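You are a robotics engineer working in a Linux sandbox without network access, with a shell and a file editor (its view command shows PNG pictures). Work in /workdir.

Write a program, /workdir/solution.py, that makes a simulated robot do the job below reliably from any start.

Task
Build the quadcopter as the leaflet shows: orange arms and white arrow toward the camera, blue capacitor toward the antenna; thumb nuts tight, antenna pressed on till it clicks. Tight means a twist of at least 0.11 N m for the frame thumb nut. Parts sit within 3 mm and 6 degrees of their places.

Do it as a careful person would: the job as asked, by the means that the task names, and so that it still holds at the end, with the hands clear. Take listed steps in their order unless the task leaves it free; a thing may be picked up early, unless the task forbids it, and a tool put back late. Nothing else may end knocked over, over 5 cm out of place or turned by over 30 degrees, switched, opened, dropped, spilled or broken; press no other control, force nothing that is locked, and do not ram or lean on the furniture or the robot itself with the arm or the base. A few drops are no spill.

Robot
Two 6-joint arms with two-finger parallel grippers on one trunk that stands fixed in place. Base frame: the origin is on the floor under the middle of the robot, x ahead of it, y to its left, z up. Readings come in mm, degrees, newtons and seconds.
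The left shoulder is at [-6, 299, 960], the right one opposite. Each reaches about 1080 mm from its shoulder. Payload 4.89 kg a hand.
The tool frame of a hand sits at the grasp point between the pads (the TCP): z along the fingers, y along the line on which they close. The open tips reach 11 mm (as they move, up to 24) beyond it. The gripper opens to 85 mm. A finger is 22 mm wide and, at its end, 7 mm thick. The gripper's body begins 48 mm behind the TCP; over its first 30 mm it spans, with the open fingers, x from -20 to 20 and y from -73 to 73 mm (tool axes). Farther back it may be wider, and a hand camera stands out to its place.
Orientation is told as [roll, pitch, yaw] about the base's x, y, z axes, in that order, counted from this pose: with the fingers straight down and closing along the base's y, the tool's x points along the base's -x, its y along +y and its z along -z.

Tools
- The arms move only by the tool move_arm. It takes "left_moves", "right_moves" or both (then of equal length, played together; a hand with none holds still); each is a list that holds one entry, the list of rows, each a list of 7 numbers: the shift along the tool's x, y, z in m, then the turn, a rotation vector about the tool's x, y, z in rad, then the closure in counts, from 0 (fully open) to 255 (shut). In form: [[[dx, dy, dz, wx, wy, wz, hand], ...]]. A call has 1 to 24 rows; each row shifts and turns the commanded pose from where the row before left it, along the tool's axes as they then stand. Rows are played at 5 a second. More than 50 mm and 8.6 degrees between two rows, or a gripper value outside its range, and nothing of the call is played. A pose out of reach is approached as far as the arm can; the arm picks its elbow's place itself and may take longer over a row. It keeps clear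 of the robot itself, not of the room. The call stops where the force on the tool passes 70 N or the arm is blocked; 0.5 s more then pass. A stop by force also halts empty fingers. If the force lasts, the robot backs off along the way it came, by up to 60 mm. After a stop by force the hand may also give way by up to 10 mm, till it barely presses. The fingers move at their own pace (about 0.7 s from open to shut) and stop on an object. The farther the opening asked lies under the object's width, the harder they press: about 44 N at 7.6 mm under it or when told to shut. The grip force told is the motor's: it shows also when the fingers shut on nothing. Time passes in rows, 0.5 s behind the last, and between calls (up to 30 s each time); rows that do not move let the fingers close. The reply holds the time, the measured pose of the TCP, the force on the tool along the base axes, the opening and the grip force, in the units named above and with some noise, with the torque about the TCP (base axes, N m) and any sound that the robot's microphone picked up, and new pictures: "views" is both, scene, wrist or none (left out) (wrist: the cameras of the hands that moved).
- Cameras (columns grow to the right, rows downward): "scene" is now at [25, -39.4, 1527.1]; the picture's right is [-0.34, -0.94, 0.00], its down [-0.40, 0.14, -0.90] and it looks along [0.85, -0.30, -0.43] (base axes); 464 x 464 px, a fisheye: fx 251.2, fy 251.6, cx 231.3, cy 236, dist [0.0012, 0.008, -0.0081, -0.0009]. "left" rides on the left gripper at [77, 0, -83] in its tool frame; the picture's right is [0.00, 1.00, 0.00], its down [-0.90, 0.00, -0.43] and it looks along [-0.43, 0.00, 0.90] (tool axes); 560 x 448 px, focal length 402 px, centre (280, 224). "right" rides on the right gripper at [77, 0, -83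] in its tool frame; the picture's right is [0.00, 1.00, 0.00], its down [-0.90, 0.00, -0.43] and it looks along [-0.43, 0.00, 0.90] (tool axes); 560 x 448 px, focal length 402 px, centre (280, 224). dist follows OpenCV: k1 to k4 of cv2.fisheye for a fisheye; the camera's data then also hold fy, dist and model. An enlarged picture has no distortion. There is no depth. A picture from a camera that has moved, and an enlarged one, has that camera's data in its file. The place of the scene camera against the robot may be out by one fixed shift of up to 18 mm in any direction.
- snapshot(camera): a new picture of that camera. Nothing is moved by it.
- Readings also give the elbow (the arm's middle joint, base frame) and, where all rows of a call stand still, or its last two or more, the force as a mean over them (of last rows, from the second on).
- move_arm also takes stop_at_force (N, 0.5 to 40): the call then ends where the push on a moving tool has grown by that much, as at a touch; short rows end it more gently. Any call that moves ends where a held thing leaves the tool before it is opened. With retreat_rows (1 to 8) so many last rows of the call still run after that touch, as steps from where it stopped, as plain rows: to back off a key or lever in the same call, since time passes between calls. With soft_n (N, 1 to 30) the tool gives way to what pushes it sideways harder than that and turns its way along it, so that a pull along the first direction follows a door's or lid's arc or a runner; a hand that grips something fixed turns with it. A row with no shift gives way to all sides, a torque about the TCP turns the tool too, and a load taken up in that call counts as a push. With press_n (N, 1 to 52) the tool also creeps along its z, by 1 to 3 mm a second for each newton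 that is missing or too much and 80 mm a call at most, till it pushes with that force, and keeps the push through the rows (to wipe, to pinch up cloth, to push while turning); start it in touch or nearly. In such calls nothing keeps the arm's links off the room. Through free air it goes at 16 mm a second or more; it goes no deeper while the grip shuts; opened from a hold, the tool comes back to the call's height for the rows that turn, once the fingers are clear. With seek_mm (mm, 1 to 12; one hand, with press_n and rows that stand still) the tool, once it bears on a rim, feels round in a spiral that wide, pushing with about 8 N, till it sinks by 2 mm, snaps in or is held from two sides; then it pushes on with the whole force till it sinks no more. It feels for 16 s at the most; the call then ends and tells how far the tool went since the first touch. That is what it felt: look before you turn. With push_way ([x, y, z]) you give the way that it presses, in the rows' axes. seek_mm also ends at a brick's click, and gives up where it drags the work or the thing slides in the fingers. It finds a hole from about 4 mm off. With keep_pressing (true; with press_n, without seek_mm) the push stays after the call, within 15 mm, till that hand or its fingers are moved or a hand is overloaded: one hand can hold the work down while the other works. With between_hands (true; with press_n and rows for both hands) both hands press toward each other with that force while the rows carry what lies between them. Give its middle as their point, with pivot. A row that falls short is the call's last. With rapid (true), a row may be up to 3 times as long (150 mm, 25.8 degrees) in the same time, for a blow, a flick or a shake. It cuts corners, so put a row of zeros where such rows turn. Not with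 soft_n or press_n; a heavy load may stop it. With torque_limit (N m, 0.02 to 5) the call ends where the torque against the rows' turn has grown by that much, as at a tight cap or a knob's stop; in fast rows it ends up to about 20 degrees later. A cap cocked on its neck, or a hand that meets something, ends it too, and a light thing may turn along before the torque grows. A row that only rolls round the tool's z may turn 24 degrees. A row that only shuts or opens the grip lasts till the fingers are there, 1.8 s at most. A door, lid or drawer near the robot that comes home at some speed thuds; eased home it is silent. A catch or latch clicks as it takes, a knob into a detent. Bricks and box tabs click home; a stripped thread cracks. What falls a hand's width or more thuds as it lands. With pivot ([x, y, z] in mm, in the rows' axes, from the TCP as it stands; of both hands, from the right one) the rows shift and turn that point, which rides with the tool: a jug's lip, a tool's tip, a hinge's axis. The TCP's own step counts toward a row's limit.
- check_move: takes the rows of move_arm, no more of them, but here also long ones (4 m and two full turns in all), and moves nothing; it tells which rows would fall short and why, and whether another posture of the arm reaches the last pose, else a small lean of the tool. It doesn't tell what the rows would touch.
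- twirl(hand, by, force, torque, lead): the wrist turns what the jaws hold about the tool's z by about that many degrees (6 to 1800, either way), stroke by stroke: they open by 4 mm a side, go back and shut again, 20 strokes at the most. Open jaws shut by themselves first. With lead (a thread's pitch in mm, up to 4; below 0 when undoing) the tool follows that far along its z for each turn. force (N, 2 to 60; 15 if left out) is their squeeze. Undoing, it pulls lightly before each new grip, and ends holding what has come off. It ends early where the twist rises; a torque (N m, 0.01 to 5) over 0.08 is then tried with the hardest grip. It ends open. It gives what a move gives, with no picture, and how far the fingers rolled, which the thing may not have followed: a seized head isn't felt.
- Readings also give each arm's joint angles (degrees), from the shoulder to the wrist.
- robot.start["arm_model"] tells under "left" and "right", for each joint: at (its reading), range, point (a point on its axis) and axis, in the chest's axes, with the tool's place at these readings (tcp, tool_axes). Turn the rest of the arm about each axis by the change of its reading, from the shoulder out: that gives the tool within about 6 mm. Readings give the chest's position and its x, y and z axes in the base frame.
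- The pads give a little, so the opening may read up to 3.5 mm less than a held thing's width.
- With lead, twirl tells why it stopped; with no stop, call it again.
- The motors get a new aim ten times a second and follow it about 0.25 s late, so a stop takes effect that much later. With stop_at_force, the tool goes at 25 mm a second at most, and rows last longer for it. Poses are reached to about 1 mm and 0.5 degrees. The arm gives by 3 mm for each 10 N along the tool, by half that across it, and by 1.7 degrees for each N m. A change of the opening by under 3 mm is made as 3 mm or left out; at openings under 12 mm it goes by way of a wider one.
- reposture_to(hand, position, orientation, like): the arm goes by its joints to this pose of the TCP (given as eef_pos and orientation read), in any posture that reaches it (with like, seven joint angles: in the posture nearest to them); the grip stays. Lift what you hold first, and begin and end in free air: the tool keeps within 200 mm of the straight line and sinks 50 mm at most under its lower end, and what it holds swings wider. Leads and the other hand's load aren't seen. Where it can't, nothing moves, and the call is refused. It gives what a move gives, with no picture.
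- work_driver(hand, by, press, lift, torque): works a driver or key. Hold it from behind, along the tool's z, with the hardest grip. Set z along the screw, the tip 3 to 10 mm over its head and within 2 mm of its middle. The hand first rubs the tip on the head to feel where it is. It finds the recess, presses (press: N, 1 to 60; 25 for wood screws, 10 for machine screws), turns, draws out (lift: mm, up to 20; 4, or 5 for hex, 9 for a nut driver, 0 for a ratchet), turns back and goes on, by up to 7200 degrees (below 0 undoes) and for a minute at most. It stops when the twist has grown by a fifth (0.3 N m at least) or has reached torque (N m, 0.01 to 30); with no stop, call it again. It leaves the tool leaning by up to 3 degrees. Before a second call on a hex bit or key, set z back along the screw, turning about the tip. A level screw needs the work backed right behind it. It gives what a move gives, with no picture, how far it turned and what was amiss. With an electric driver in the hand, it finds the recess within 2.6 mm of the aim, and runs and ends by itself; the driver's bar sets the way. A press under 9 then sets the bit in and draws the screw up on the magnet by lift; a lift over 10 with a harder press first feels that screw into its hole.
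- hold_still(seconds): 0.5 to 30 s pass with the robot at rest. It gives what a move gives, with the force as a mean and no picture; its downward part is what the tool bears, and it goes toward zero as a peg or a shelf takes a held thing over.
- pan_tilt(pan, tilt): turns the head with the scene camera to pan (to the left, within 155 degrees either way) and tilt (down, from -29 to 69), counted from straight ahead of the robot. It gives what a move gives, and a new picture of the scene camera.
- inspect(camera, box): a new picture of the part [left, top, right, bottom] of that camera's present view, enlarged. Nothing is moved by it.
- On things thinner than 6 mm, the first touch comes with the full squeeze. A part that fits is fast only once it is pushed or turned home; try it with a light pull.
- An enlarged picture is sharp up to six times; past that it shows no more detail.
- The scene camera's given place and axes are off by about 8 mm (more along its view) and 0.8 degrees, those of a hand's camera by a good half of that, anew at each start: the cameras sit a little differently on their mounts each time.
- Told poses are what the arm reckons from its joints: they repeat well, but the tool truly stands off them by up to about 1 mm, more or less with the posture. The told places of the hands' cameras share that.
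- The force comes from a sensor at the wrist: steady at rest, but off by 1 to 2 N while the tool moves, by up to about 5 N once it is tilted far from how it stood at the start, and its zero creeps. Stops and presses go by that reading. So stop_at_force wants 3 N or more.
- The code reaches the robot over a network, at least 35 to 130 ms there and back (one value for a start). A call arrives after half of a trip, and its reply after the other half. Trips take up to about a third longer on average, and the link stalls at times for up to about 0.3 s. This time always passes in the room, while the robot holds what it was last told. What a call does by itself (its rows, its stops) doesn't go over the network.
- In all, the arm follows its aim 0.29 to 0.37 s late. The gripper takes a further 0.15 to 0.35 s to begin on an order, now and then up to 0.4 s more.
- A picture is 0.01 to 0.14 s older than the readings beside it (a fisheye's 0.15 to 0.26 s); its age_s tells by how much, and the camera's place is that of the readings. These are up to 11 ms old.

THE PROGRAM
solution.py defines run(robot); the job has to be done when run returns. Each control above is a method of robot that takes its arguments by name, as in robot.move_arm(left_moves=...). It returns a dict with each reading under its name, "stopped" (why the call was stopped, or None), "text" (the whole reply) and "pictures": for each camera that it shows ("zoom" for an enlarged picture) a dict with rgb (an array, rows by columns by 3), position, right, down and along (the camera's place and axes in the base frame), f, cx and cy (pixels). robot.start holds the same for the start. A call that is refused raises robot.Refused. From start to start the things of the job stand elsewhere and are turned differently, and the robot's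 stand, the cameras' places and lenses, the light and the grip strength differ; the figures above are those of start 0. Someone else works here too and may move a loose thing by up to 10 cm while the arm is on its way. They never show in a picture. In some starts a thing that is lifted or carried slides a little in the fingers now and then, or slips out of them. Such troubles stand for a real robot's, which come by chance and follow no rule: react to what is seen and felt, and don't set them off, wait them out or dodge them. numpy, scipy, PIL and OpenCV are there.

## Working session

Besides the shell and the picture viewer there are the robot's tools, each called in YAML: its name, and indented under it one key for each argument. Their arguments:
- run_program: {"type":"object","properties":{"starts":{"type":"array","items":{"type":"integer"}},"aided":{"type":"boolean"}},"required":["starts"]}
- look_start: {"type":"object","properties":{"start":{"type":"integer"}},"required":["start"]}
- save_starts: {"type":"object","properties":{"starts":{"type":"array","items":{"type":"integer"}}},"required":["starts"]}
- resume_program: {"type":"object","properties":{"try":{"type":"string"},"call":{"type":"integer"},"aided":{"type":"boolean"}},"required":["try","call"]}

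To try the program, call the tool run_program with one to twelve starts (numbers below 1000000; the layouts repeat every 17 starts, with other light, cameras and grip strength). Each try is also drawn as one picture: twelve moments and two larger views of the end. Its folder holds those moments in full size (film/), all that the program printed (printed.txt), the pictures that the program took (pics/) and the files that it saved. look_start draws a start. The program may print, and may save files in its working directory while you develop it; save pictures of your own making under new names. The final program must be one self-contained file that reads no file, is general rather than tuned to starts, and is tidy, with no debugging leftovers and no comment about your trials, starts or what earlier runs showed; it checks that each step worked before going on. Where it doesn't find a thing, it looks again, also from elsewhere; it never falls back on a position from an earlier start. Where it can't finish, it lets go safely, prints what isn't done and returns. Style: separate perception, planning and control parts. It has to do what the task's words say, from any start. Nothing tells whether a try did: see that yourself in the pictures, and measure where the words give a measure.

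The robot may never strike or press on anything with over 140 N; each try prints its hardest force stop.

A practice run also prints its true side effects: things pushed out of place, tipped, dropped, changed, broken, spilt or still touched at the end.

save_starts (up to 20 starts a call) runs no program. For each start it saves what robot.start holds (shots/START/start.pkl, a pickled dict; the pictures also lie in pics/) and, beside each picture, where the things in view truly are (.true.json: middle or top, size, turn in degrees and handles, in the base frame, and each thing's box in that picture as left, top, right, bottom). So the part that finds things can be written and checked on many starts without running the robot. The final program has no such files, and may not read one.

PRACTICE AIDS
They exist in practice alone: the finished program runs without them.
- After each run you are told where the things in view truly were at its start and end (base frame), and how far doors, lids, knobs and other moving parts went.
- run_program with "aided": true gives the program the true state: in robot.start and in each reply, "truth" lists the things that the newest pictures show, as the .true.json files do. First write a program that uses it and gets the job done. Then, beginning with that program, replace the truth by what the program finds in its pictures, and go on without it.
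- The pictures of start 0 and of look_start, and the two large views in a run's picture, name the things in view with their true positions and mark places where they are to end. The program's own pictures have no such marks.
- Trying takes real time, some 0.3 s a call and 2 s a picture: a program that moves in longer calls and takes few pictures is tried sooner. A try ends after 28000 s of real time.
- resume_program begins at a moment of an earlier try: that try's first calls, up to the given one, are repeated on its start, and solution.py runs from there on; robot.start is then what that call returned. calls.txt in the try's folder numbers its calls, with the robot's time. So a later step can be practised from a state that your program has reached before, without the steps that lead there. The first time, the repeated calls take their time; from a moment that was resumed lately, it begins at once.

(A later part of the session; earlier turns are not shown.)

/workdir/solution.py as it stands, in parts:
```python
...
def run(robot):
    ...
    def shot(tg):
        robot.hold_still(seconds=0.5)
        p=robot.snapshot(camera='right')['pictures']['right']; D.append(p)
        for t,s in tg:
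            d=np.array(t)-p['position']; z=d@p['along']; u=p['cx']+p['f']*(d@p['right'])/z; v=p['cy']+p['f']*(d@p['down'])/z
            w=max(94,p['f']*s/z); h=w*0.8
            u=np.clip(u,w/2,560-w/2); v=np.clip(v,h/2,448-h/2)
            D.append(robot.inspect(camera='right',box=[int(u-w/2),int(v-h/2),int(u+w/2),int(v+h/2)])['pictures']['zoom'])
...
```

View /workdir/pics/a.png

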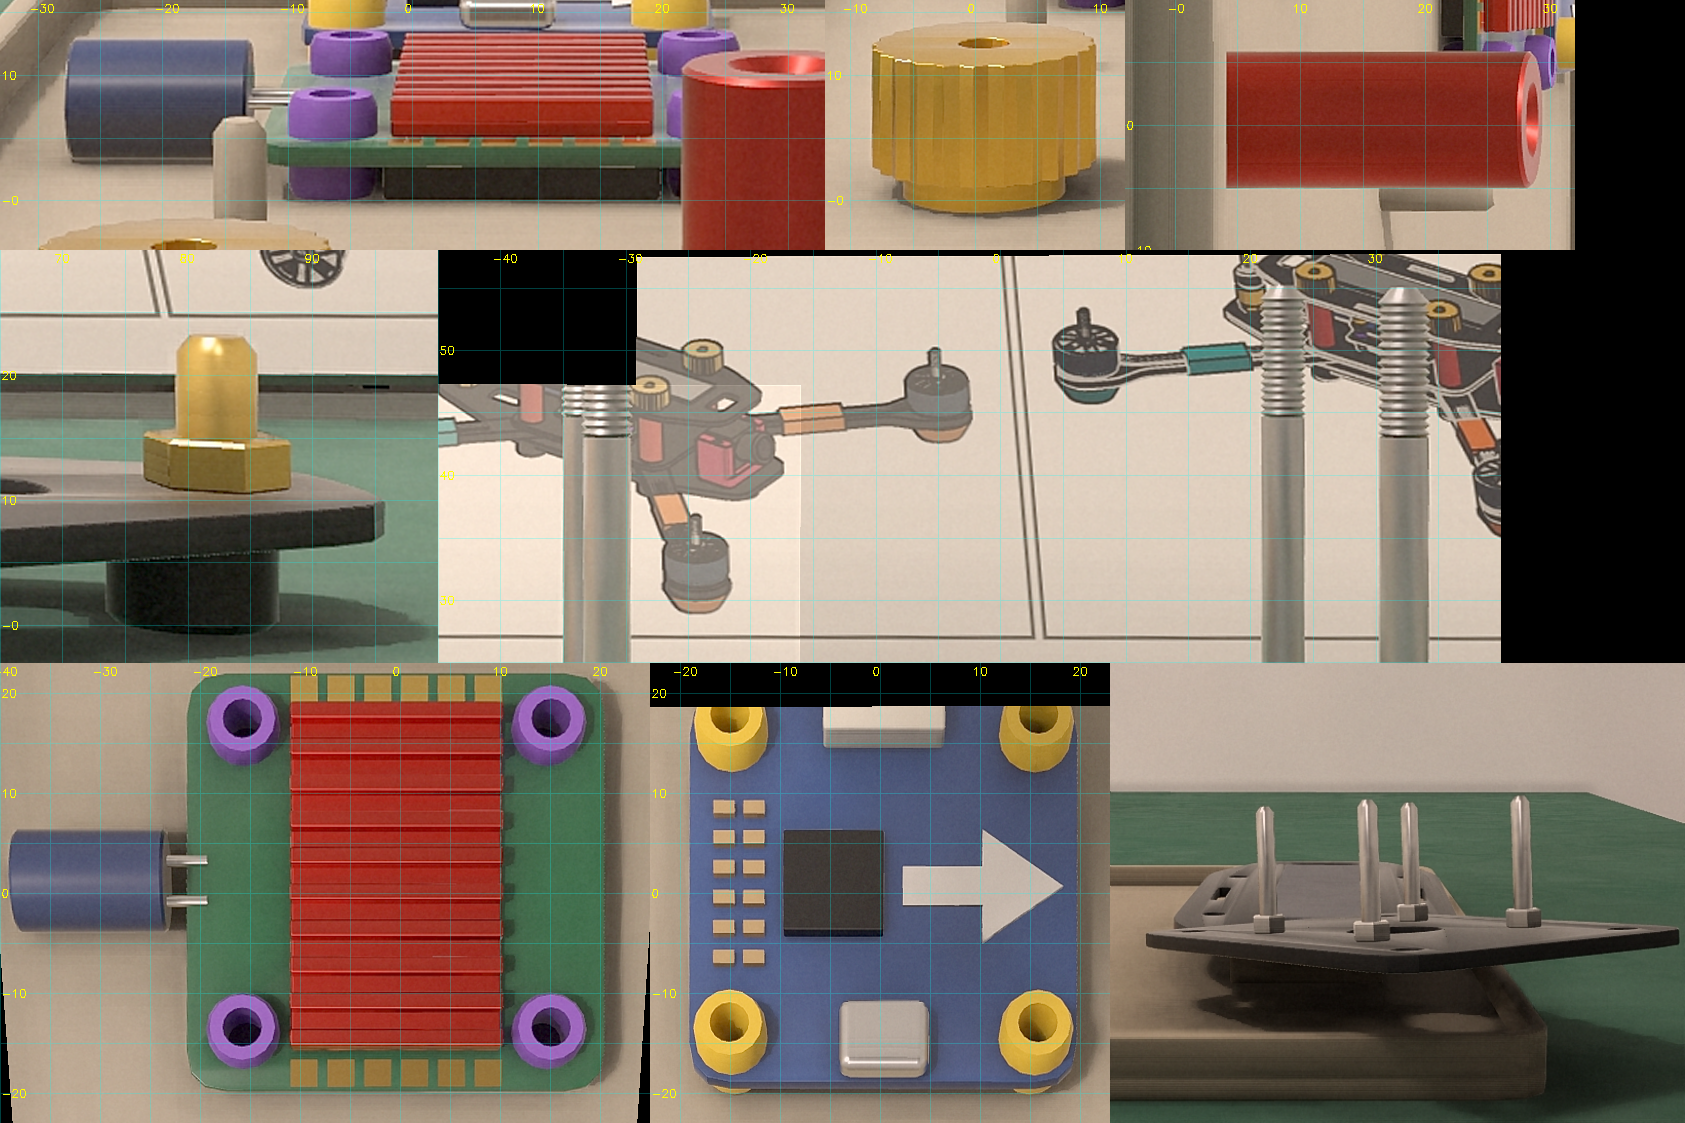

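```bash
mkdir -p /workdir/src && cd /workdir
cat > src/a_geometry.py <<'E'
"""Builds the quadcopter of the leaflet with a two-armed robot.

The right hand does all the fitting; the left hand passes over the parts that the right cannot reach.
Lengths are in mm, angles in degrees, poses are 4 x 4 matrices in the robot's base frame.

Sections: geometry, shapes of the parts, perception, planning, control, the job.
"""
import itertools
from dataclasses import dataclass, field

import cv2
import numpy as np
from scipy import ndimage
from scipy.spatial import ConvexHull
from scipy.spatial.transform import Rotation


# ======================================================================================================
# Geometry
# ======================================================================================================

UP = np.array([0.0, 0.0, 1.0])


def pose(position=(0, 0, 0), rotation=None):
    result = np.eye(4)
    result[:3, 3] = position
    if rotation is not None:
        result[:3, :3] = rotation
    return result


def shift(x=0.0, y=0.0, z=0.0):
    return pose((x, y, z))


def turn(axis, degrees):
    """A turn about the axis named 'x', 'y' or 'z'."""
    i, j = {"x": (1, 2), "y": (2, 0), "z": (0, 1)}[axis]
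    cos, sin = np.cos(np.radians(degrees)), np.sin(np.radians(degrees))
    result = np.eye(4)
    result[i, i], result[i, j], result[j, i], result[j, j] = cos, -sin, sin, cos
    return result


def from_vector(radians):
    return Rotation.from_rotvec(radians).as_matrix()


def to_vector(rotation):
    return Rotation.from_matrix(rotation[:3, :3]).as_rotvec()


def inverse(frame):
    return pose(-frame[:3, :3].T @ frame[:3, 3], frame[:3, :3].T)


def place(frame, points):
    """Points given in a frame, expressed in that frame's parent."""
    return np.asarray(points, float) @ frame[:3, :3].T + frame[:3, 3]


def unit(vectors):
    return vectors / np.maximum(np.linalg.norm(vectors, axis=-1, keepdims=True), 1e-12)


def heading(frame):
    return np.degrees(np.arctan2(frame[1, 0], frame[0, 0]))


def lean(frame):
    """The angle between the frame's z axis and straight up."""
    return np.degrees(np.arccos(np.clip(frame[2, 2], -1, 1)))


def distance(a, b):
    return float(np.linalg.norm(a[:3, 3] - b[:3, 3]))


def angle_between(a, b):
    return float(np.degrees(np.linalg.norm(to_vector(a[:3, :3].T @ b[:3, :3]))))


def blend(a, b, share):
    """The pose that lies this share of the way from a to b."""
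    rotation = a[:3, :3] @ from_vector(share * to_vector(a[:3, :3].T @ b[:3, :3]))
    return pose(a[:3, 3] + share * (b[:3, 3] - a[:3, 3]), rotation)


def aligning(source, target):
    """The smallest rotation that takes one direction to another."""
    axis = np.cross(source, target)
    return from_vector(unit(axis) * np.arctan2(np.linalg.norm(axis), source @ target))


def levelled(frame):
    """The frame, tipped by the least that sets its z axis straight up."""
    return pose(frame[:3, 3], aligning(frame[:3, 2], UP) @ frame[:3, :3])
E
cat > src/b_shapes.py <<'E'


# ======================================================================================================
# Shapes: every thing is a set of convex, coloured pieces
# ======================================================================================================

TABLE_Z = 740.0
TRAY_FLOOR = 4.0
CORNERS = [(1, 1), (1, -1), (-1, -1), (-1, 1)]
STUDS = [(32.0 * a, 21.0 * b) for a, b in CORNERS]
STACK_PINS = [(15.25 * a, 15.25 * b) for a, b in CORNERS]
CAMERA_PINS = [(62.0, 11.5), (62.0, -11.5)]
SOCKET = (-82.0, 0.0)
STUD_TOP = 55.0
PEG_SPACING = 15.0


class Piece:
    """A convex solid of one colour. Holes are convex outlines that run through it along z."""

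    def __init__(self, vertices, colour, holes=(), traced=True):
        self.vertices = np.asarray(vertices, float)
        self.colour = colour
        self.holes = [np.asarray(hole, float) for hole in holes]
        self.traced = traced and colour != "metal"
        hull = ConvexHull(self.vertices)
        self.triangles = self.vertices[hull.simplices]
        self.planes = np.unique(hull.equations.round(5), axis=0)
        self.hole_planes = [ConvexHull(hole).equations for hole in self.holes]
        self.low, self.high = self.vertices.min(0), self.vertices.max(0)
        self.centre = (self.low + self.high) / 2
        self.radius = np.linalg.norm(self.vertices - self.centre, axis=1).max()

    def moved(self, frame):
        return Piece(place(frame, self.vertices), self.colour, traced=self.traced)

    def entry(self, origin, rays):
        """How far along each unit ray the piece is met; infinite where it is missed."""
        result = np.full(len(rays), np.inf)
        offset = self.centre - origin
        near = np.flatnonzero((rays @ offset) ** 2 >= offset @ offset - self.radius ** 2)
        if not len(near):
            return result
        rays = rays[near]
        slope = rays @ self.planes[:, :3].T
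        slope[np.abs(slope) < 1e-9] = 1e-9
        reach = -(self.planes[:, :3] @ origin + self.planes[:, 3]) / slope
        enters = np.where(slope < 0, reach, -np.inf).max(1)
        hit = (enters < np.where(slope > 0, reach, np.inf).min(1)) & (enters > 0)
        for planes in self.hole_planes:
            through = hit.copy()
            for z in (self.low[2], self.high[2]):
                spot = origin[:2] + rays[:, :2] * ((z - origin[2]) / (rays[:, 2:] + 1e-12))
                through &= (spot @ planes[:, :2].T + planes[:, 2]).max(1) < 0
            hit &= ~through
        result[near[hit]] = enters[hit]
        return result

    def surface(self, spacing):
        """Points spread over the piece's faces."""
        points = [self.vertices]
        for a, b, c in self.triangles:
            steps = int(max(np.linalg.norm(b - a), np.linalg.norm(c - a), np.linalg.norm(c - b)) / spacing) + 1
            u, v = np.mgrid[:steps + 1, :steps + 1].reshape(2, -1) / steps
            inside = u + v <= 1 + 1e-9
            points.append(a + u[inside, None] * (b - a) + v[inside, None] * (c - a))
        points = np.vstack(points)
        return points[np.unique((points / spacing).round(), axis=0, return_index=True)[1]]


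def circle(diameter, at=(0, 0), sides=20, start=0.0):
    angles = np.radians(start + np.arange(sides) * 360 / sides)
    return np.asarray(at) + diameter / 2 * np.c_[np.cos(angles), np.sin(angles)]


def rectangle(x0, x1, y0, y1):
    return np.array([(x0, y0), (x1, y0), (x1, y1), (x0, y1)], float)


def mirrored(upper_half):
    """A counter-clockwise outline from its corners with y > 0, listed from front to back."""
    upper_half = np.asarray(upper_half, float)
    return np.vstack([upper_half, upper_half[::-1] * (1, -1)])


def rounded(outline, cut):
    """The outline with each corner bent round, from that far before it to that far behind it."""
    points = []
    cuts = np.broadcast_to(cut, len(outline))
    for before, corner, after, size in zip(np.roll(outline, 1, 0), outline, np.roll(outline, -1, 0), cuts):
        a, b = corner + size * unit(before - corner), corner + size * unit(after - corner)
        points += [(1 - t) ** 2 * a + 2 * t * (1 - t) * corner + t ** 2 * b for t in (0, 1 / 3, 2 / 3, 1)]
    return np.array(points)


def at_height(outline, z):
    return np.c_[outline, np.full(len(outline), float(z))]


def slab(outline, z0, z1, colour, holes=(), traced=True):
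    return Piece(np.vstack([at_height(outline, z0), at_height(outline, z1)]), colour, holes, traced)


def box(x0, x1, y0, y1, z0, z1, colour, traced=True):
    return slab(rectangle(x0, x1, min(y0, y1), max(y0, y1)), z0, z1, colour, traced=traced)


def turned(profile, colour, at=(0, 0), traced=True):
    """A round piece from its (diameter, height) pairs."""
    return Piece(np.vstack([at_height(circle(d, at), z) for d, z in profile]), colour, traced=traced)


def bore(diameter, z, at=(0, 0)):
    """The dark mouth of a deep hole in a face at height z."""
    return turned([(diameter, z - 0.02), (diameter, z + 0.02)], "bore", at)


def arrow(tail, neck, tip, shaft, head, z, colour):
    return [box(tail, neck, -shaft / 2, shaft / 2, z, z + 0.15, colour),
            slab(np.array([(neck, -head / 2), (tip, 0), (neck, head / 2)]), z, z + 0.15, colour)]


def bottom_plate_pieces():
    outline = rounded(mirrored([(78, 18), (40, 29), (-40, 29), (-93, 10.5)]), [8, 8, 8, 8, 8, 8, 8, 8])
    windows = [rounded(rectangle(-8, 8, -9, 9), 4), rounded(rectangle(-68, -50, -5, 5), 4)]
    pieces = [slab(outline, 8, 11, "black", windows)] + arrow(49, 56, 63.2, 3.6, 10, 11, "orange")
    for x, y in STUDS:
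        peg = (x - np.sign(x) * PEG_SPACING / 2 ** 0.5, y - np.sign(y) * PEG_SPACING / 2 ** 0.5)
        pieces += [turned([(14, 0), (14, 8)], "black", (x, y), traced=False),
                   turned([(3.9, 11), (3.9, 43)], "metal", (x, y)),
                   turned([(3.9, 43), (3.9, STUD_TOP - 1.3), (2, STUD_TOP)], "steel", (x, y)),
                   turned([(4, 11), (4, 14.3), (2, 15.6)], "metal", peg)]
    pieces += [turned([(3.4, 11), (3.4, 21.5), (1.6, 23)], "metal", at) for at in CAMERA_PINS]
    return pieces + [turned([(14, 0), (14, 8)], "black", (-80, 0), traced=False),
                     slab(circle(11.2, SOCKET, 6, 30), 11, 15, "gold"),
                     turned([(6.4, 15), (6.4, 22), (4.6, 23)], "gold", SOCKET)]


def motor_arm_pieces(colour):
    motor = (106, 0)
    root = rounded(mirrored([(35, 5.7), (10, 6.5), (-20.3, 6.5)]), [0.1, 5, 3.5, 3.5, 5, 0.1])
    return [slab(root, 0, 5, "black", [circle(4.5), circle(4.5, (-PEG_SPACING, 0))]),
            box(20, 35, -3.3, 3.3, 5, 7, "black"),
            Piece(np.vstack([at_height(rectangle(35, 63, -6.25, 6.25), z) for z in (-0.3, 6.8)]
                            + [at_height(rectangle(35.6, 62.4, -5.6, 5.6), 7.6)]), colour),
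            box(63, 83, -5.7, 5.7, 0, 5, "black"), box(63, 93, -3.3, 3.3, 5, 7, "black"),
            slab(np.vstack([[(83, 5.7), (83, -5.7)], circle(28, motor)]), 0, 5, "black"),
            turned([(18, -11), (27.5, -1), (27.5, 0)], colour, motor, traced=False),
            turned([(27.6, 5), (27.6, 20.3), (25, 21.5)], "black", motor),
            turned([(25, 21.5), (25, 21.6)], "metal", motor),
            turned([(5, 21.6), (5, 38)], "metal", motor)]


def clamp_plate_pieces():
    holes = [circle(4.5, at) for at in STUDS] + [circle(16)]
    pieces = [slab(rounded(rectangle(-41, 41, -29, 29), 8), 0, 2.5, "black", holes)]
    for at in STACK_PINS:
        pieces += [slab(circle(6.2, at, 6), 2.5, 5, "steel"), turned([(3, 5), (3, 22.5), (1.4, 24)], "metal", at)]
    return pieces


def grommets(colour):
    pieces = []
    for at in STACK_PINS:
        pieces += [turned([(6.2, 0), (7, 1.2), (7, 3.2)], colour, at, traced=False),
                   turned([(7, 4.8), (7, 6.8), (6.2, 8)], colour, at), bore(3.7, 8, at)]
    return pieces


def speed_controller_pieces():
    capacitor = turned([(9, 0), (10, 0.6), (10, 14.4), (9, 15)], "blue").moved(shift(-38, 0, 5) @ turn("y", 90))
    return grommets("purple") + [
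        slab(rounded(rectangle(-21, 21, -21, 21), 4), 3.2, 4.8, "green"),
        box(-10.5, 10.5, -17, 17, 4.8, 8, "red"), box(-11, 11, -17, 17, 0.2, 3.2, "black", traced=False),
        box(-10.5, 10.5, 17.8, 20.5, 4.8, 4.9, "metal"), box(-10.5, 10.5, -20.5, -17.8, 4.8, 4.9, "metal"),
        box(-23, -19, -2.5, 2.5, 4.8, 6, "metal"), capacitor]


def flight_controller_pieces():
    return grommets("yellow") + arrow(2, 10, 18, 3.8, 11, 4.8, "white") + [
        slab(rounded(rectangle(-19.5, 19.5, -19.5, 19.5), 4), 3.2, 4.8, "blue"),
        box(-10, 0, -5, 5, 4.8, 6, "black"), box(-17, -11.8, -8.2, 8.2, 4.8, 5.5, "metal"),
        box(-6, 6, 13.8, 18.8, 4.8, 8, "white"), box(-4.4, 4.4, -19.3, -12.3, 4.8, 8, "metal"),
        box(-11, 11, -15, 15, 0.2, 3.2, "black", traced=False)]


def nose_camera_pieces():
    lens = turned([(13, 0), (16, 4), (16, 9), (10, 12)], "black").moved(shift(6, 0, 16) @ turn("y", 75))
    pieces = [box(-10, 7.5, -16, 16, 0, 5, "crimson"), box(-9, 5, -9.5, 9.5, 5, 24, "black"), lens]
    for side in (1, -1):
        pieces += [slab(rounded(rectangle(-10, 7, *sorted((9.5 * side, 16 * side))), 1.2), 5, 24, "crimson"),
                   turned([(4.4, 24), (4.4, 24.05)], "metal", (0, 11.8 * side))]
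    return pieces


def standoff_pieces():
    return [turned([(9.2, 0), (10, 0.5), (10, 27.5), (9.2, 28)], "red"), bore(4.5, 28), bore(4.5, 0)]


def top_plate_pieces():
    outline = rounded(mirrored([(68, 17), (39, 29), (-39, 29), (-68, 17)]), 8)
    holes = [circle(4.5, at) for at in STUDS]
    holes += [rounded(rectangle(-11, 11, y - 1.5, y + 1.5), 1.2) for y in (22.5, -22.5)]
    holes += [rounded(rectangle(x - 4.5, x + 4.5, -8, 8), 3) for x in (56.5, -56.5)]
    return [slab(outline, 0, 2.5, "black", holes), box(-46, 46, -10, 10, 2.5, 3.7, "grey")]


def nut_pieces():
    return [turned([(13, 0), (13, 2.5)], "gold"), turned([(16.8, 2.5), (16.8, 12)], "gold"),
            bore(3.8, 12), bore(3.8, 0)]


def antenna_pieces():
    return [turned([(12, 0), (12, 9)], "gold"), turned([(12, 9), (12, 16), (8, 18)], "black"),
            turned([(5, 18), (5, 52)], "black"), turned([(7, 52), (17.6, 56), (17.6, 69.5), (14, 72)], "red")]


def tray_pieces(length, rim, ribs, pegs=()):
    """A tray whose x axis points away from the robot, with its label at the near side."""
    a, b = 112, length / 2
    pieces = [box(-a, a, -b, b, 0, TRAY_FLOOR, "tray"), box(-a + 7, -a + 19, -50, 50, 4, 4.2, "metal")]
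    pieces += [box(-a, a, side * (b - 4), side * b, TRAY_FLOOR, rim, "tray") for side in (1, -1)]
    pieces += [box(x, x + 4, -b, b, TRAY_FLOOR, rim, "tray") for x in (-a, a - 4)]
    pieces += [box(x - p, x + p, y - q, y + q, TRAY_FLOOR, top, "tray") for x, y, p, q, top in ribs]
    return pieces + [turned([(4, TRAY_FLOOR), (4, 16)], "tray", at) for at in pegs]


FINGER_WIDTH = 22.0
FULLY_OPEN = 85.2


def fingertip(opening):
    """How far the fingers' ends lie beyond the TCP."""
    return float(np.interp(opening, [0, 11, 18.5, 32.5, 45, 58.5, 72.5, 85.2],
                           [24.3, 24.6, 24.5, 23.6, 21.9, 19.6, 15.7, 11.1]))


def hand_pieces(opening):
    """The gripper in its tool frame."""
    half, tip, edge = opening / 2, fingertip(opening), FINGER_WIDTH / 2
    pieces = [box(-38, 38, -44, 44, -150, -62, "hand")]
    for side in (1, -1):
        def level(x, inner, outer, z):
            return [(a * x, side * y, z) for a in (1, -1) for y in (inner, outer)]
        pieces += [Piece(level(edge, half, half + 7, tip) + level(edge, half, half + 14, tip - 37), "hand"),
                   Piece(level(14, half + 2, half + 17, tip - 37) + level(20, half + 2, half + 31, tip - 59)
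                         + level(20, 5, half / 2 + 52, -78), "hand")]
    return pieces
E
cat > src/c_vision.py <<'E'


# ======================================================================================================
# Perception
# ======================================================================================================

# How the surfaces look once the camera's colour cast is taken out; the first shade is the usual one.
SHADES = {
    "mat": [(78, 118, 97), (42, 68, 55)],
    "tray": [(178, 170, 150), (110, 104, 90)],
    "black": [(55, 56, 58), (28, 29, 30), (85, 86, 90)],
    "grey": [(140, 142, 150)],
    "white": [(225, 226, 225)],
    "steel": [(205, 205, 205), (150, 150, 148)],
    "orange": [(235, 130, 58), (170, 90, 40)],
    "teal": [(55, 180, 185), (35, 125, 128)],
    "red": [(175, 38, 34), (105, 22, 20), (235, 75, 68)],
    "crimson": [(200, 42, 80), (130, 25, 52), (235, 90, 125)],
    "gold": [(190, 150, 45), (115, 90, 25), (250, 228, 120)],
    "yellow": [(230, 195, 60)],
    "purple": [(125, 65, 185), (80, 40, 125)],
    "blue": [(58, 78, 135), (38, 50, 88)],
    "green": [(55, 112, 75)],
}
ALIKE = [{"gold", "yellow"}, {"mat", "green"}, {"white", "steel", "grey"}]
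COLOUR_AXES = np.array([[1 / 3, 1 / 3, 1 / 3], [1, -1, 0], [0.5, 0.5, -1]]) * [[0.6], [1], [1]]


def tone(rgb):
    """Brightness and two colour opponents; their differences do not depend on exposure or colour cast."""
    return np.log(np.asarray(rgb, np.float32) + 12) @ COLOUR_AXES.T.astype(np.float32)


def colour_step(inside, outside):
    """The direction in which the tone changes on passing from the outside colour to the inside one."""
    if "bore" in (inside, outside):
        return np.array([-1.0 if inside == "bore" else 1.0, 0, 0])
    beyond = tone([SHADES["mat"][0], SHADES["tray"][0]]).mean(0) if outside is None else tone(SHADES[outside][0])
    return unit(tone(SHADES[inside][0]) - beyond)


@dataclass(eq=False)
class Body:
    """Pieces at a pose."""
    pieces: list
    pose: np.ndarray

    def at(self, new_pose):
        return Body(self.pieces, new_pose)

    def vertices(self):
        return place(self.pose, np.vstack([piece.vertices for piece in self.pieces]))


class View:
    """A picture, the place of the camera that took it, and the hand as it stood in the way."""

    def __init__(self, picture, mount_error, gains, hand):
        left, _, right = np.linalg.svd(np.stack([picture[k] for k in ("right", "down", "along")], 1))
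        self.told = pose(picture["position"], left @ right)
        self.pose = self.told @ mount_error
        self.focal = float(picture["f"])
        self.centre = np.array([picture["cx"], picture["cy"]]) - 0.5
        self.rgb = cv2.GaussianBlur(picture["rgb"].astype(np.float32) * np.float32(gains), (0, 0), 0.7)
        self.size = np.array(self.rgb.shape[1::-1])
        self.hand = hand
        self._likeness = None

    def project(self, points):
        local = (points - self.pose[:3, 3]) @ self.pose[:3, :3]
        return self.centre + self.focal * local[..., :2] / np.maximum(local[..., 2:], 1.0)

    def rays(self, pixels):
        local = np.concatenate([(pixels - self.centre) / self.focal, np.ones(pixels.shape[:-1] + (1,))], -1)
        return unit(local) @ self.pose[:3, :3].T

    def on_plane(self, pixels, z):
        rays = self.rays(pixels)
        return self.pose[:3, 3] + rays * (z - self.pose[2, 3]) / np.minimum(rays[..., 2:], -1e-3)

    def holds(self, pixels, border=0):
        return ((pixels >= border) & (pixels <= self.size - 1 - border)).all(-1)

    def cast(self, pixels, bodies):
        """For each pixel: the range of what is met first, and its piece (None where nothing is)."""
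        rays = self.rays(pixels)
        nearest, met = np.full(len(rays), np.inf), np.full(len(rays), None, object)
        for body in bodies:
            origin, local = place(inverse(body.pose), self.pose[:3, 3]), rays @ body.pose[:3, :3]
            for piece in body.pieces:
                reach = piece.entry(origin, local)
                closer = reach < nearest
                nearest[closer], met[closer] = reach[closer], piece
        return nearest, met

    def hand_mask(self, margin):
        mask = np.zeros(self.rgb.shape[:2], np.uint8)
        for piece in self.hand.pieces[1:]:
            corners = np.clip(self.project(place(self.hand.pose, piece.vertices)), -2e4, 2e4)
            cv2.fillConvexPoly(mask, cv2.convexHull(corners.astype(np.int32)), 1)
        return cv2.dilate(mask, np.ones((2 * margin + 1,) * 2, np.uint8)) > 0

    def likeness(self, colour):
        """For each pixel, the chance that it shows this colour."""
        if self._likeness is None:
            tones, weights = tone(self.rgb), {}
            for name, shades in SHADES.items():
                gaps = [(((tones - tone(shade)) / (0.17, 0.11, 0.13)) ** 2).sum(-1) for shade in shades]
                weights[name] = (1 + np.min(gaps, 0) / 4) ** -4
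            total = sum(weights.values()) + 1e-3
            self._likeness = {name: (weight / total).astype(np.float32) for name, weight in weights.items()}
        return sum(self._likeness[name] for name in next((group for group in ALIKE if colour in group), {colour}))


@dataclass
class Contour:
    """Points of a body's colour edges as one view should show them."""
    points: np.ndarray      # in the body's frame
    normals: np.ndarray     # in the picture, pointing out of the piece
    steps: np.ndarray       # the change of tone to expect
    weights: np.ndarray


def rims(piece, frame, view):
    """The closed lines that may bound the piece in the view, and the sense of their outward normals."""
    pixels = view.project(place(frame, piece.vertices)).astype(np.float32)
    yield piece.vertices[cv2.convexHull(pixels, returnPoints=False).ravel()], 1
    for hole in piece.holes:
        yield at_height(hole, piece.low[2]), -1
        yield at_height(hole, piece.high[2]), -1


def expected_contour(view, body, others=(), spacing=5.0):
    """Walks round each piece and keeps the stretches that are in plain sight and part two colours."""
    points, normals, owners = [], [], []
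    for piece in (piece for piece in body.pieces if piece.traced):
        for line, sense in rims(piece, body.pose, view):
            line = np.vstack([line, line[:1]])
            pixels = view.project(place(body.pose, line))
            sides = np.diff(pixels, axis=0)
            run = np.r_[0, np.cumsum(np.linalg.norm(sides, axis=1) + 1e-9)]
            count = int(np.clip(run[-1] / spacing, 8, 1500))
            marks = (np.arange(count) + 0.5) * run[-1] / count
            side = np.searchsorted(run, marks) - 1
            share = (marks - run[side]) / (run[side + 1] - run[side])
            area = (pixels[:-1, 0] * sides[:, 1] - pixels[:-1, 1] * sides[:, 0]).sum()
            points.append(line[side] + share[:, None] * (line[side + 1] - line[side]))
            normals.append(unit(sides[side, ::-1] * (1, -1)) * np.sign(area) * sense)
            owners += [piece] * count
    points, normals, owners = np.vstack(points), np.vstack(normals), np.array(owners, object)
    pixels = view.project(place(body.pose, points))
    shown = view.holds(pixels, 4)
    points, normals, owners, pixels = points[shown], normals[shown], owners[shown], pixels[shown]
    ranges = np.linalg.norm(place(body.pose, points) - view.pose[:3, 3], axis=1)
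    probes = np.vstack([pixels + step * normals for step in (-0.6, 0.6, -2.5, 2.5)])
    reach, met = (a.reshape(4, -1) for a in view.cast(probes, [body, view.hand, *others]))
    keep, steps = [], []
    for i, piece in enumerate(owners):
        inside, outside, deep_inside, far_outside = (None if m is None else m.colour for m in met[:, i])
        plain = met[0, i] is piece and deep_inside == inside and reach[1, i] > ranges[i] - 0.5
        if plain and not {outside, far_outside} & {inside, "metal", "hand"}:
            keep.append(i)
            steps.append((inside, outside))
    table = {pair: colour_step(*pair) for pair in set(steps)}
    weights = np.minimum(spacing * ranges[keep] / view.focal / 3.0, 1.0)
    return Contour(points[keep], normals[keep], np.array([table[pair] for pair in steps]).reshape(-1, 3), weights)


def find_edges(view, frame, contour, reach):
    """Looks along each normal for the expected change of tone; gives the pixels and which were found."""
    world = place(frame, contour.points)
    pixels = view.project(world)
    scale = view.focal / np.linalg.norm(world - view.pose[:3, 3], axis=1)
    limit = np.maximum(reach * scale, 2.0)
    span = int(min(limit.max(), 70)) + 4
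    offsets = np.arange(-span, span + 1)
    profile = 0
    for aside in (-1.5, 0, 1.5):
        middle = pixels + aside * contour.normals[:, ::-1] * (1, -1)
        grid = (middle[:, None] + offsets[:, None] * contour.normals[:, None]).astype(np.float32)
        profile = profile + cv2.remap(view.rgb, grid, None, cv2.INTER_LINEAR, borderMode=cv2.BORDER_REPLICATE) / 3
    along = np.einsum("nkc,nc->nk", tone(profile), contour.steps)
    contrast = along[:, :-4] - along[:, 4:]
    slope = np.linalg.norm(profile[:, 2:] - profile[:, :-2], axis=2)
    before, here, after, offsets = slope[:, :-2], slope[:, 1:-1], slope[:, 2:], offsets[2:-2]
    valid = (here >= before) & (here > after) & (contrast > 0.07) & (np.abs(offsets) <= limit[:, None])
    merit = valid * np.minimum(contrast, 0.4) * np.exp(-0.7 * (offsets / limit[:, None]) ** 2)
    best = (np.arange(len(merit)), merit.argmax(1))
    bend = np.minimum(before[best] - 2 * here[best] + after[best], -1e-6)
    offset = offsets[best[1]] + np.clip(0.5 * (before[best] - after[best]) / bend, -0.5, 0.5)
    return pixels + offset[:, None] * contour.normals, merit[best] > 0, np.minimum(contrast[best] / 0.25, 1.0)


def edge_terms(view, frame, contour, targets):
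    """Edge misses in mm, how they change with a shift and turn of the body and of the camera, and mm per pixel."""
    world = place(frame, contour.points)
    local = (world - view.pose[:3, 3]) @ view.pose[:3, :3]
    pixel_size = local[:, 2] / view.focal
    misses = ((view.project(world) - targets) * contour.normals).sum(1) * pixel_size
    in_camera = np.c_[contour.normals, -(contour.normals * local[:, :2]).sum(1) / local[:, 2]]
    in_world = in_camera @ view.pose[:3, :3].T
    by_body = np.c_[in_world, np.cross(world - frame[:3, 3], in_world)]
    return misses, by_body, -np.c_[in_camera, np.cross(local, in_camera)], pixel_size


def looseness(across=20.0, height=20.0, tilt=30.0, yaw=60.0):
    """How far a pose may be from its guess, along and about the base's axes."""
    return np.r_[across, across, height, np.radians([tilt, tilt, yaw])]


@dataclass
class Fit:
    pose: np.ndarray
    support: float      # the share of the expected edges that lie where they should
    length: float       # how much edge that is, in mm
    doubt: np.ndarray   # the standard errors of the pose


def fit_bodies(bodies, views, slack, reaches=(4, 2, 1, 0.6), others=(), calibrate=False):
    """Moves the bodies till their edges match the views. With calibrate, the camera's mount is fitted too."""
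    guesses, frames = [body.pose for body in bodies], [body.pose.copy() for body in bodies]
    size = 6 * len(bodies) + 6
    prior = 1 / np.r_[np.tile(slack, len(bodies)), looseness(10, 15, 2, 2) * (1 if calibrate else 1e-6)] ** 2
    for reach in reaches:
        matches = []
        for view, (k, body) in itertools.product(views, enumerate(bodies)):
            rest = [other.at(frame) for other, frame in zip(bodies, frames) if other is not body]
            contour = expected_contour(view, body.at(frames[k]), [*rest, *others], 5.0 if reach < 1.5 else 8.0)
            if len(contour.points):
                matches.append((view, k, contour, *find_edges(view, frames[k], contour, reach)))
        for narrowing in (0.6, 0.4, 0.3, 0.2, 0.2):
            drift = [np.r_[f[:3, 3] - g[:3, 3], to_vector(f[:3, :3] @ g[:3, :3].T)] for f, g in zip(frames, guesses)]
            normal, pull = np.diag(prior), prior * np.r_[np.ravel(drift), np.zeros(6)]
            agreed, expected = np.zeros(len(bodies)), np.full(len(bodies), 1e-6)
            for view, k, contour, targets, found, clarity in matches:
                misses, by_body, by_camera, pixel_size = edge_terms(view, frames[k], contour, targets)
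                noise = np.hypot(0.12, 0.4 * pixel_size)
                weight = found * clarity * contour.weights / (1 + (misses / np.maximum(narrowing * reach, noise)) ** 2)
                jacobian = np.zeros((len(misses), size))
                jacobian[:, 6 * k:6 * k + 6], jacobian[:, -6:] = by_body, by_camera
                normal += jacobian.T @ (jacobian * (weight / noise ** 2)[:, None])
                pull += jacobian.T @ (weight / noise ** 2 * misses)
                agreed[k] += contour.weights[found & (np.abs(misses) < 2.5 * noise)].sum()
                expected[k] += contour.weights.sum()
            *steps, mount_step = -np.linalg.solve(normal, pull).reshape(-1, 6)
            frames = [pose(f[:3, 3] + s[:3], from_vector(s[3:]) @ f[:3, :3]) for f, s in zip(frames, steps)]
            for view in views if calibrate else ():
                view.pose = view.pose @ pose(mount_step[:3], from_vector(mount_step[3:]))
    doubts = np.sqrt(np.diag(np.linalg.inv(normal))).reshape(-1, 6)
    return [Fit(f, a / e, 3 * a, d) for f, a, e, d in zip(frames, agreed, expected, doubts)]


def fit_body(body, views, slack, reaches=(4, 2, 1, 0.6), others=()):
    return fit_bodies([body], views, slack, reaches, others)[0]
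E
cat > build.py <<'E'
import glob,sys
# build.py [extra dev files...] -> solution.py
src=''.join(open(f).read() for f in sorted(glob.glob('/workdir/src/*.py')))
open('/workdir/dev/lib.py','w').write(src)
for f in sys.argv[1:]:
    if f!='-': src+='\n\n'+open(f).read()
if len(sys.argv)>1: open('/workdir/solution.py','w').write(src)
E
cat > dev/draw.py <<'E'
import numpy as np,cv2
from lib import *
def overlay(view,bodies,others=(),scale=1,reach=1.0,hand=False,gamma=0.75):
    im=(255*(np.clip(view.rgb,0,255)/255)**gamma).astype(np.uint8)
    im=cv2.resize(im,None,fx=scale,fy=scale,interpolation=cv2.INTER_CUBIC)
    P=lambda p:tuple(int(round(x)) for x in ((p+0.5)*scale-0.5)*16)
    for b in bodies:
        c=expected_contour(view,b,[o for o in list(bodies)+list(others) if o is not b],spacing=4)
        if not len(c.points): continue
        t,f,cl=find_edges(view,b.pose,c,reach); m,_,_,ps=edge_terms(view,b.pose,c,t)
        for p,ff,mm,s in zip(view.project(place(b.pose,c.points)),f,m,ps):
            col=(255,0,255) if not ff else ((0,255,0) if abs(mm)<2.5*np.hypot(.12,.4*s) else (255,255,0))
            cv2.circle(im,P(p),14,col,-1,cv2.LINE_AA,4)
    if hand:
        for pc in view.hand.pieces[1:]:
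            h=cv2.convexHull(np.clip(view.project(place(view.hand.pose,pc.vertices))*scale,-2e4,2e4).astype(np.int32)); cv2.polylines(im,[h],True,(0,255,255),1)
    return im
def tile(ims,out,cols=3,rot=True):
    ims=[i[::-1,::-1] if rot else i for i in ims]
    h=max(i.shape[0] for i in ims); w=max(i.shape[1] for i in ims); cols=min(cols,len(ims))
    W=np.zeros((h*((len(ims)+cols-1)//cols),w*cols,3),np.uint8)
    for k,i in enumerate(ims): W[k//cols*h:k//cols*h+i.shape[0],k%cols*w:k%cols*w+i.shape[1]]=i
    cv2.imwrite(out,W[...,::-1])
DOWN=pose(rotation=np.diag([-1.,1,-1]))
def toolpose(p,o): return pose(p,Rotation.from_euler('xyz',o,degrees=True).as_matrix())@DOWN
def fmt(T): return '%s yaw %.2f lean %.2f'%(np.round(T[:3,3],2),heading(T),lean(T))
def fmte(E): return '%s %s'%(np.round(E[:3,3],2),np.round(np.degrees(to_vector(E)),3))
E
python3 build.py; cat > dev/t5.py <<'E'
from draw import *
import pickle,time
D=pickle.load(open('runs/006_start0/data.pkl','rb')); cal=pickle.load(open('dev/cal0.pkl','rb'))
x=cal['right']; E=pose(x[3:6],from_vector(x[:3]/100)); G=np.array([78/118/.735,1,97/118/.787])
H=hand_pieces(85.2)
V=[View(d['pic'],E,G,Body(H,toolpose(*d['pose'][:2]))) for d in D[:48]]
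print(np.round(np.mean([inverse(v.hand.pose)@v.told for v in V],0),4))
b=Body(bottom_plate_pieces(),shift(908,-248,740)@turn('z',99.7)@shift(7.9,-0.8,0))
t=time.time(); Z=[v for i,v in enumerate(V) if i%4]
f=fit_bodies([b],Z,looseness(),(2,1,0.6,0.6),calibrate=True)[0]; print(time.time()-t,fmt(f.pose),f.support,f.length,f.doubt)
E=inverse(Z[0].told)@Z[0].pose; print(fmte(E))
for v in V: v.pose=v.told@E
for i in range(0,48,4):
    g=fit_body(b.at(f.pose),V[i+1:i+4],looseness(),(1,0.6,0.6)); print(i,fmte(inverse(f.pose)@g.pose),round(g.support,2))
tile([overlay(V[i],[b.at(f.pose)],hand=True) for i in (4,5,6,7,13,15)],'pics/a.png')
pickle.dump(dict(E=E,base=f.pose),open('dev/cal0b.pkl','wb'))
E
python3 dev/t5.py
```

```text
[[-1.10000e-03 -9.02600e-01 -4.30500e-01  7.66712e+01]
 [ 1.00000e+00 -1.00000e-03 -6.00000e-04  8.24000e-02]
 [ 1.00000e-04 -4.30500e-01  9.02600e-01 -8.29151e+01]
 [ 0.00000e+00  0.00000e+00  0.00000e+00  1.00000e+00]]
0.6350171566009521 [ 908.07 -239.95  739.98] yaw 99.70 lean 0.09 0.6474815137230918 5269.772540297575 [0.01335683 0.0191304  0.02913484 0.00019183 0.00030713 0.00023827]
[ 1.22 -3.28  9.44] [-0.124 -0.519  0.212]
0 [ 0.69 -0.45 -0.74] [-0.073 -0.398  0.266] 0.73
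4 [0.1  0.63 0.66] [ 0.07   0.049 -0.112] 0.63
8 [-0.2   0.81  0.59] [ 0.247 -0.004  0.005] 0.66
12 [-0.25  0.4   0.41] [ 0.025  0.038 -0.009] 0.61
16 [ 0.46 -0.31 -0.52] [ 0.005 -0.062  0.126] 0.75
20 [-0.52  0.54  0.34] [ 0.057  0.034 -0.038] 0.62
24 [0.47 0.53 0.29] [ 0.086 -0.051 -0.075] 0.61
28 [-0.05 -0.06 -0.26] [-0.139 -0.015 -0.047] 0.84
32 [-0.09 -0.11 -0.17] [-0.109 -0.033  0.014] 0.63
36 [-0.07 -0.05 -0.03] [-0.042  0.054 -0.008] 0.84
40 [-0.31  0.5   0.68] [ 0.157  0.059 -0.116] 0.63
44 [ 0.43 -0.43 -1.07] [-0.076 -0.148  0.185] 0.75
```

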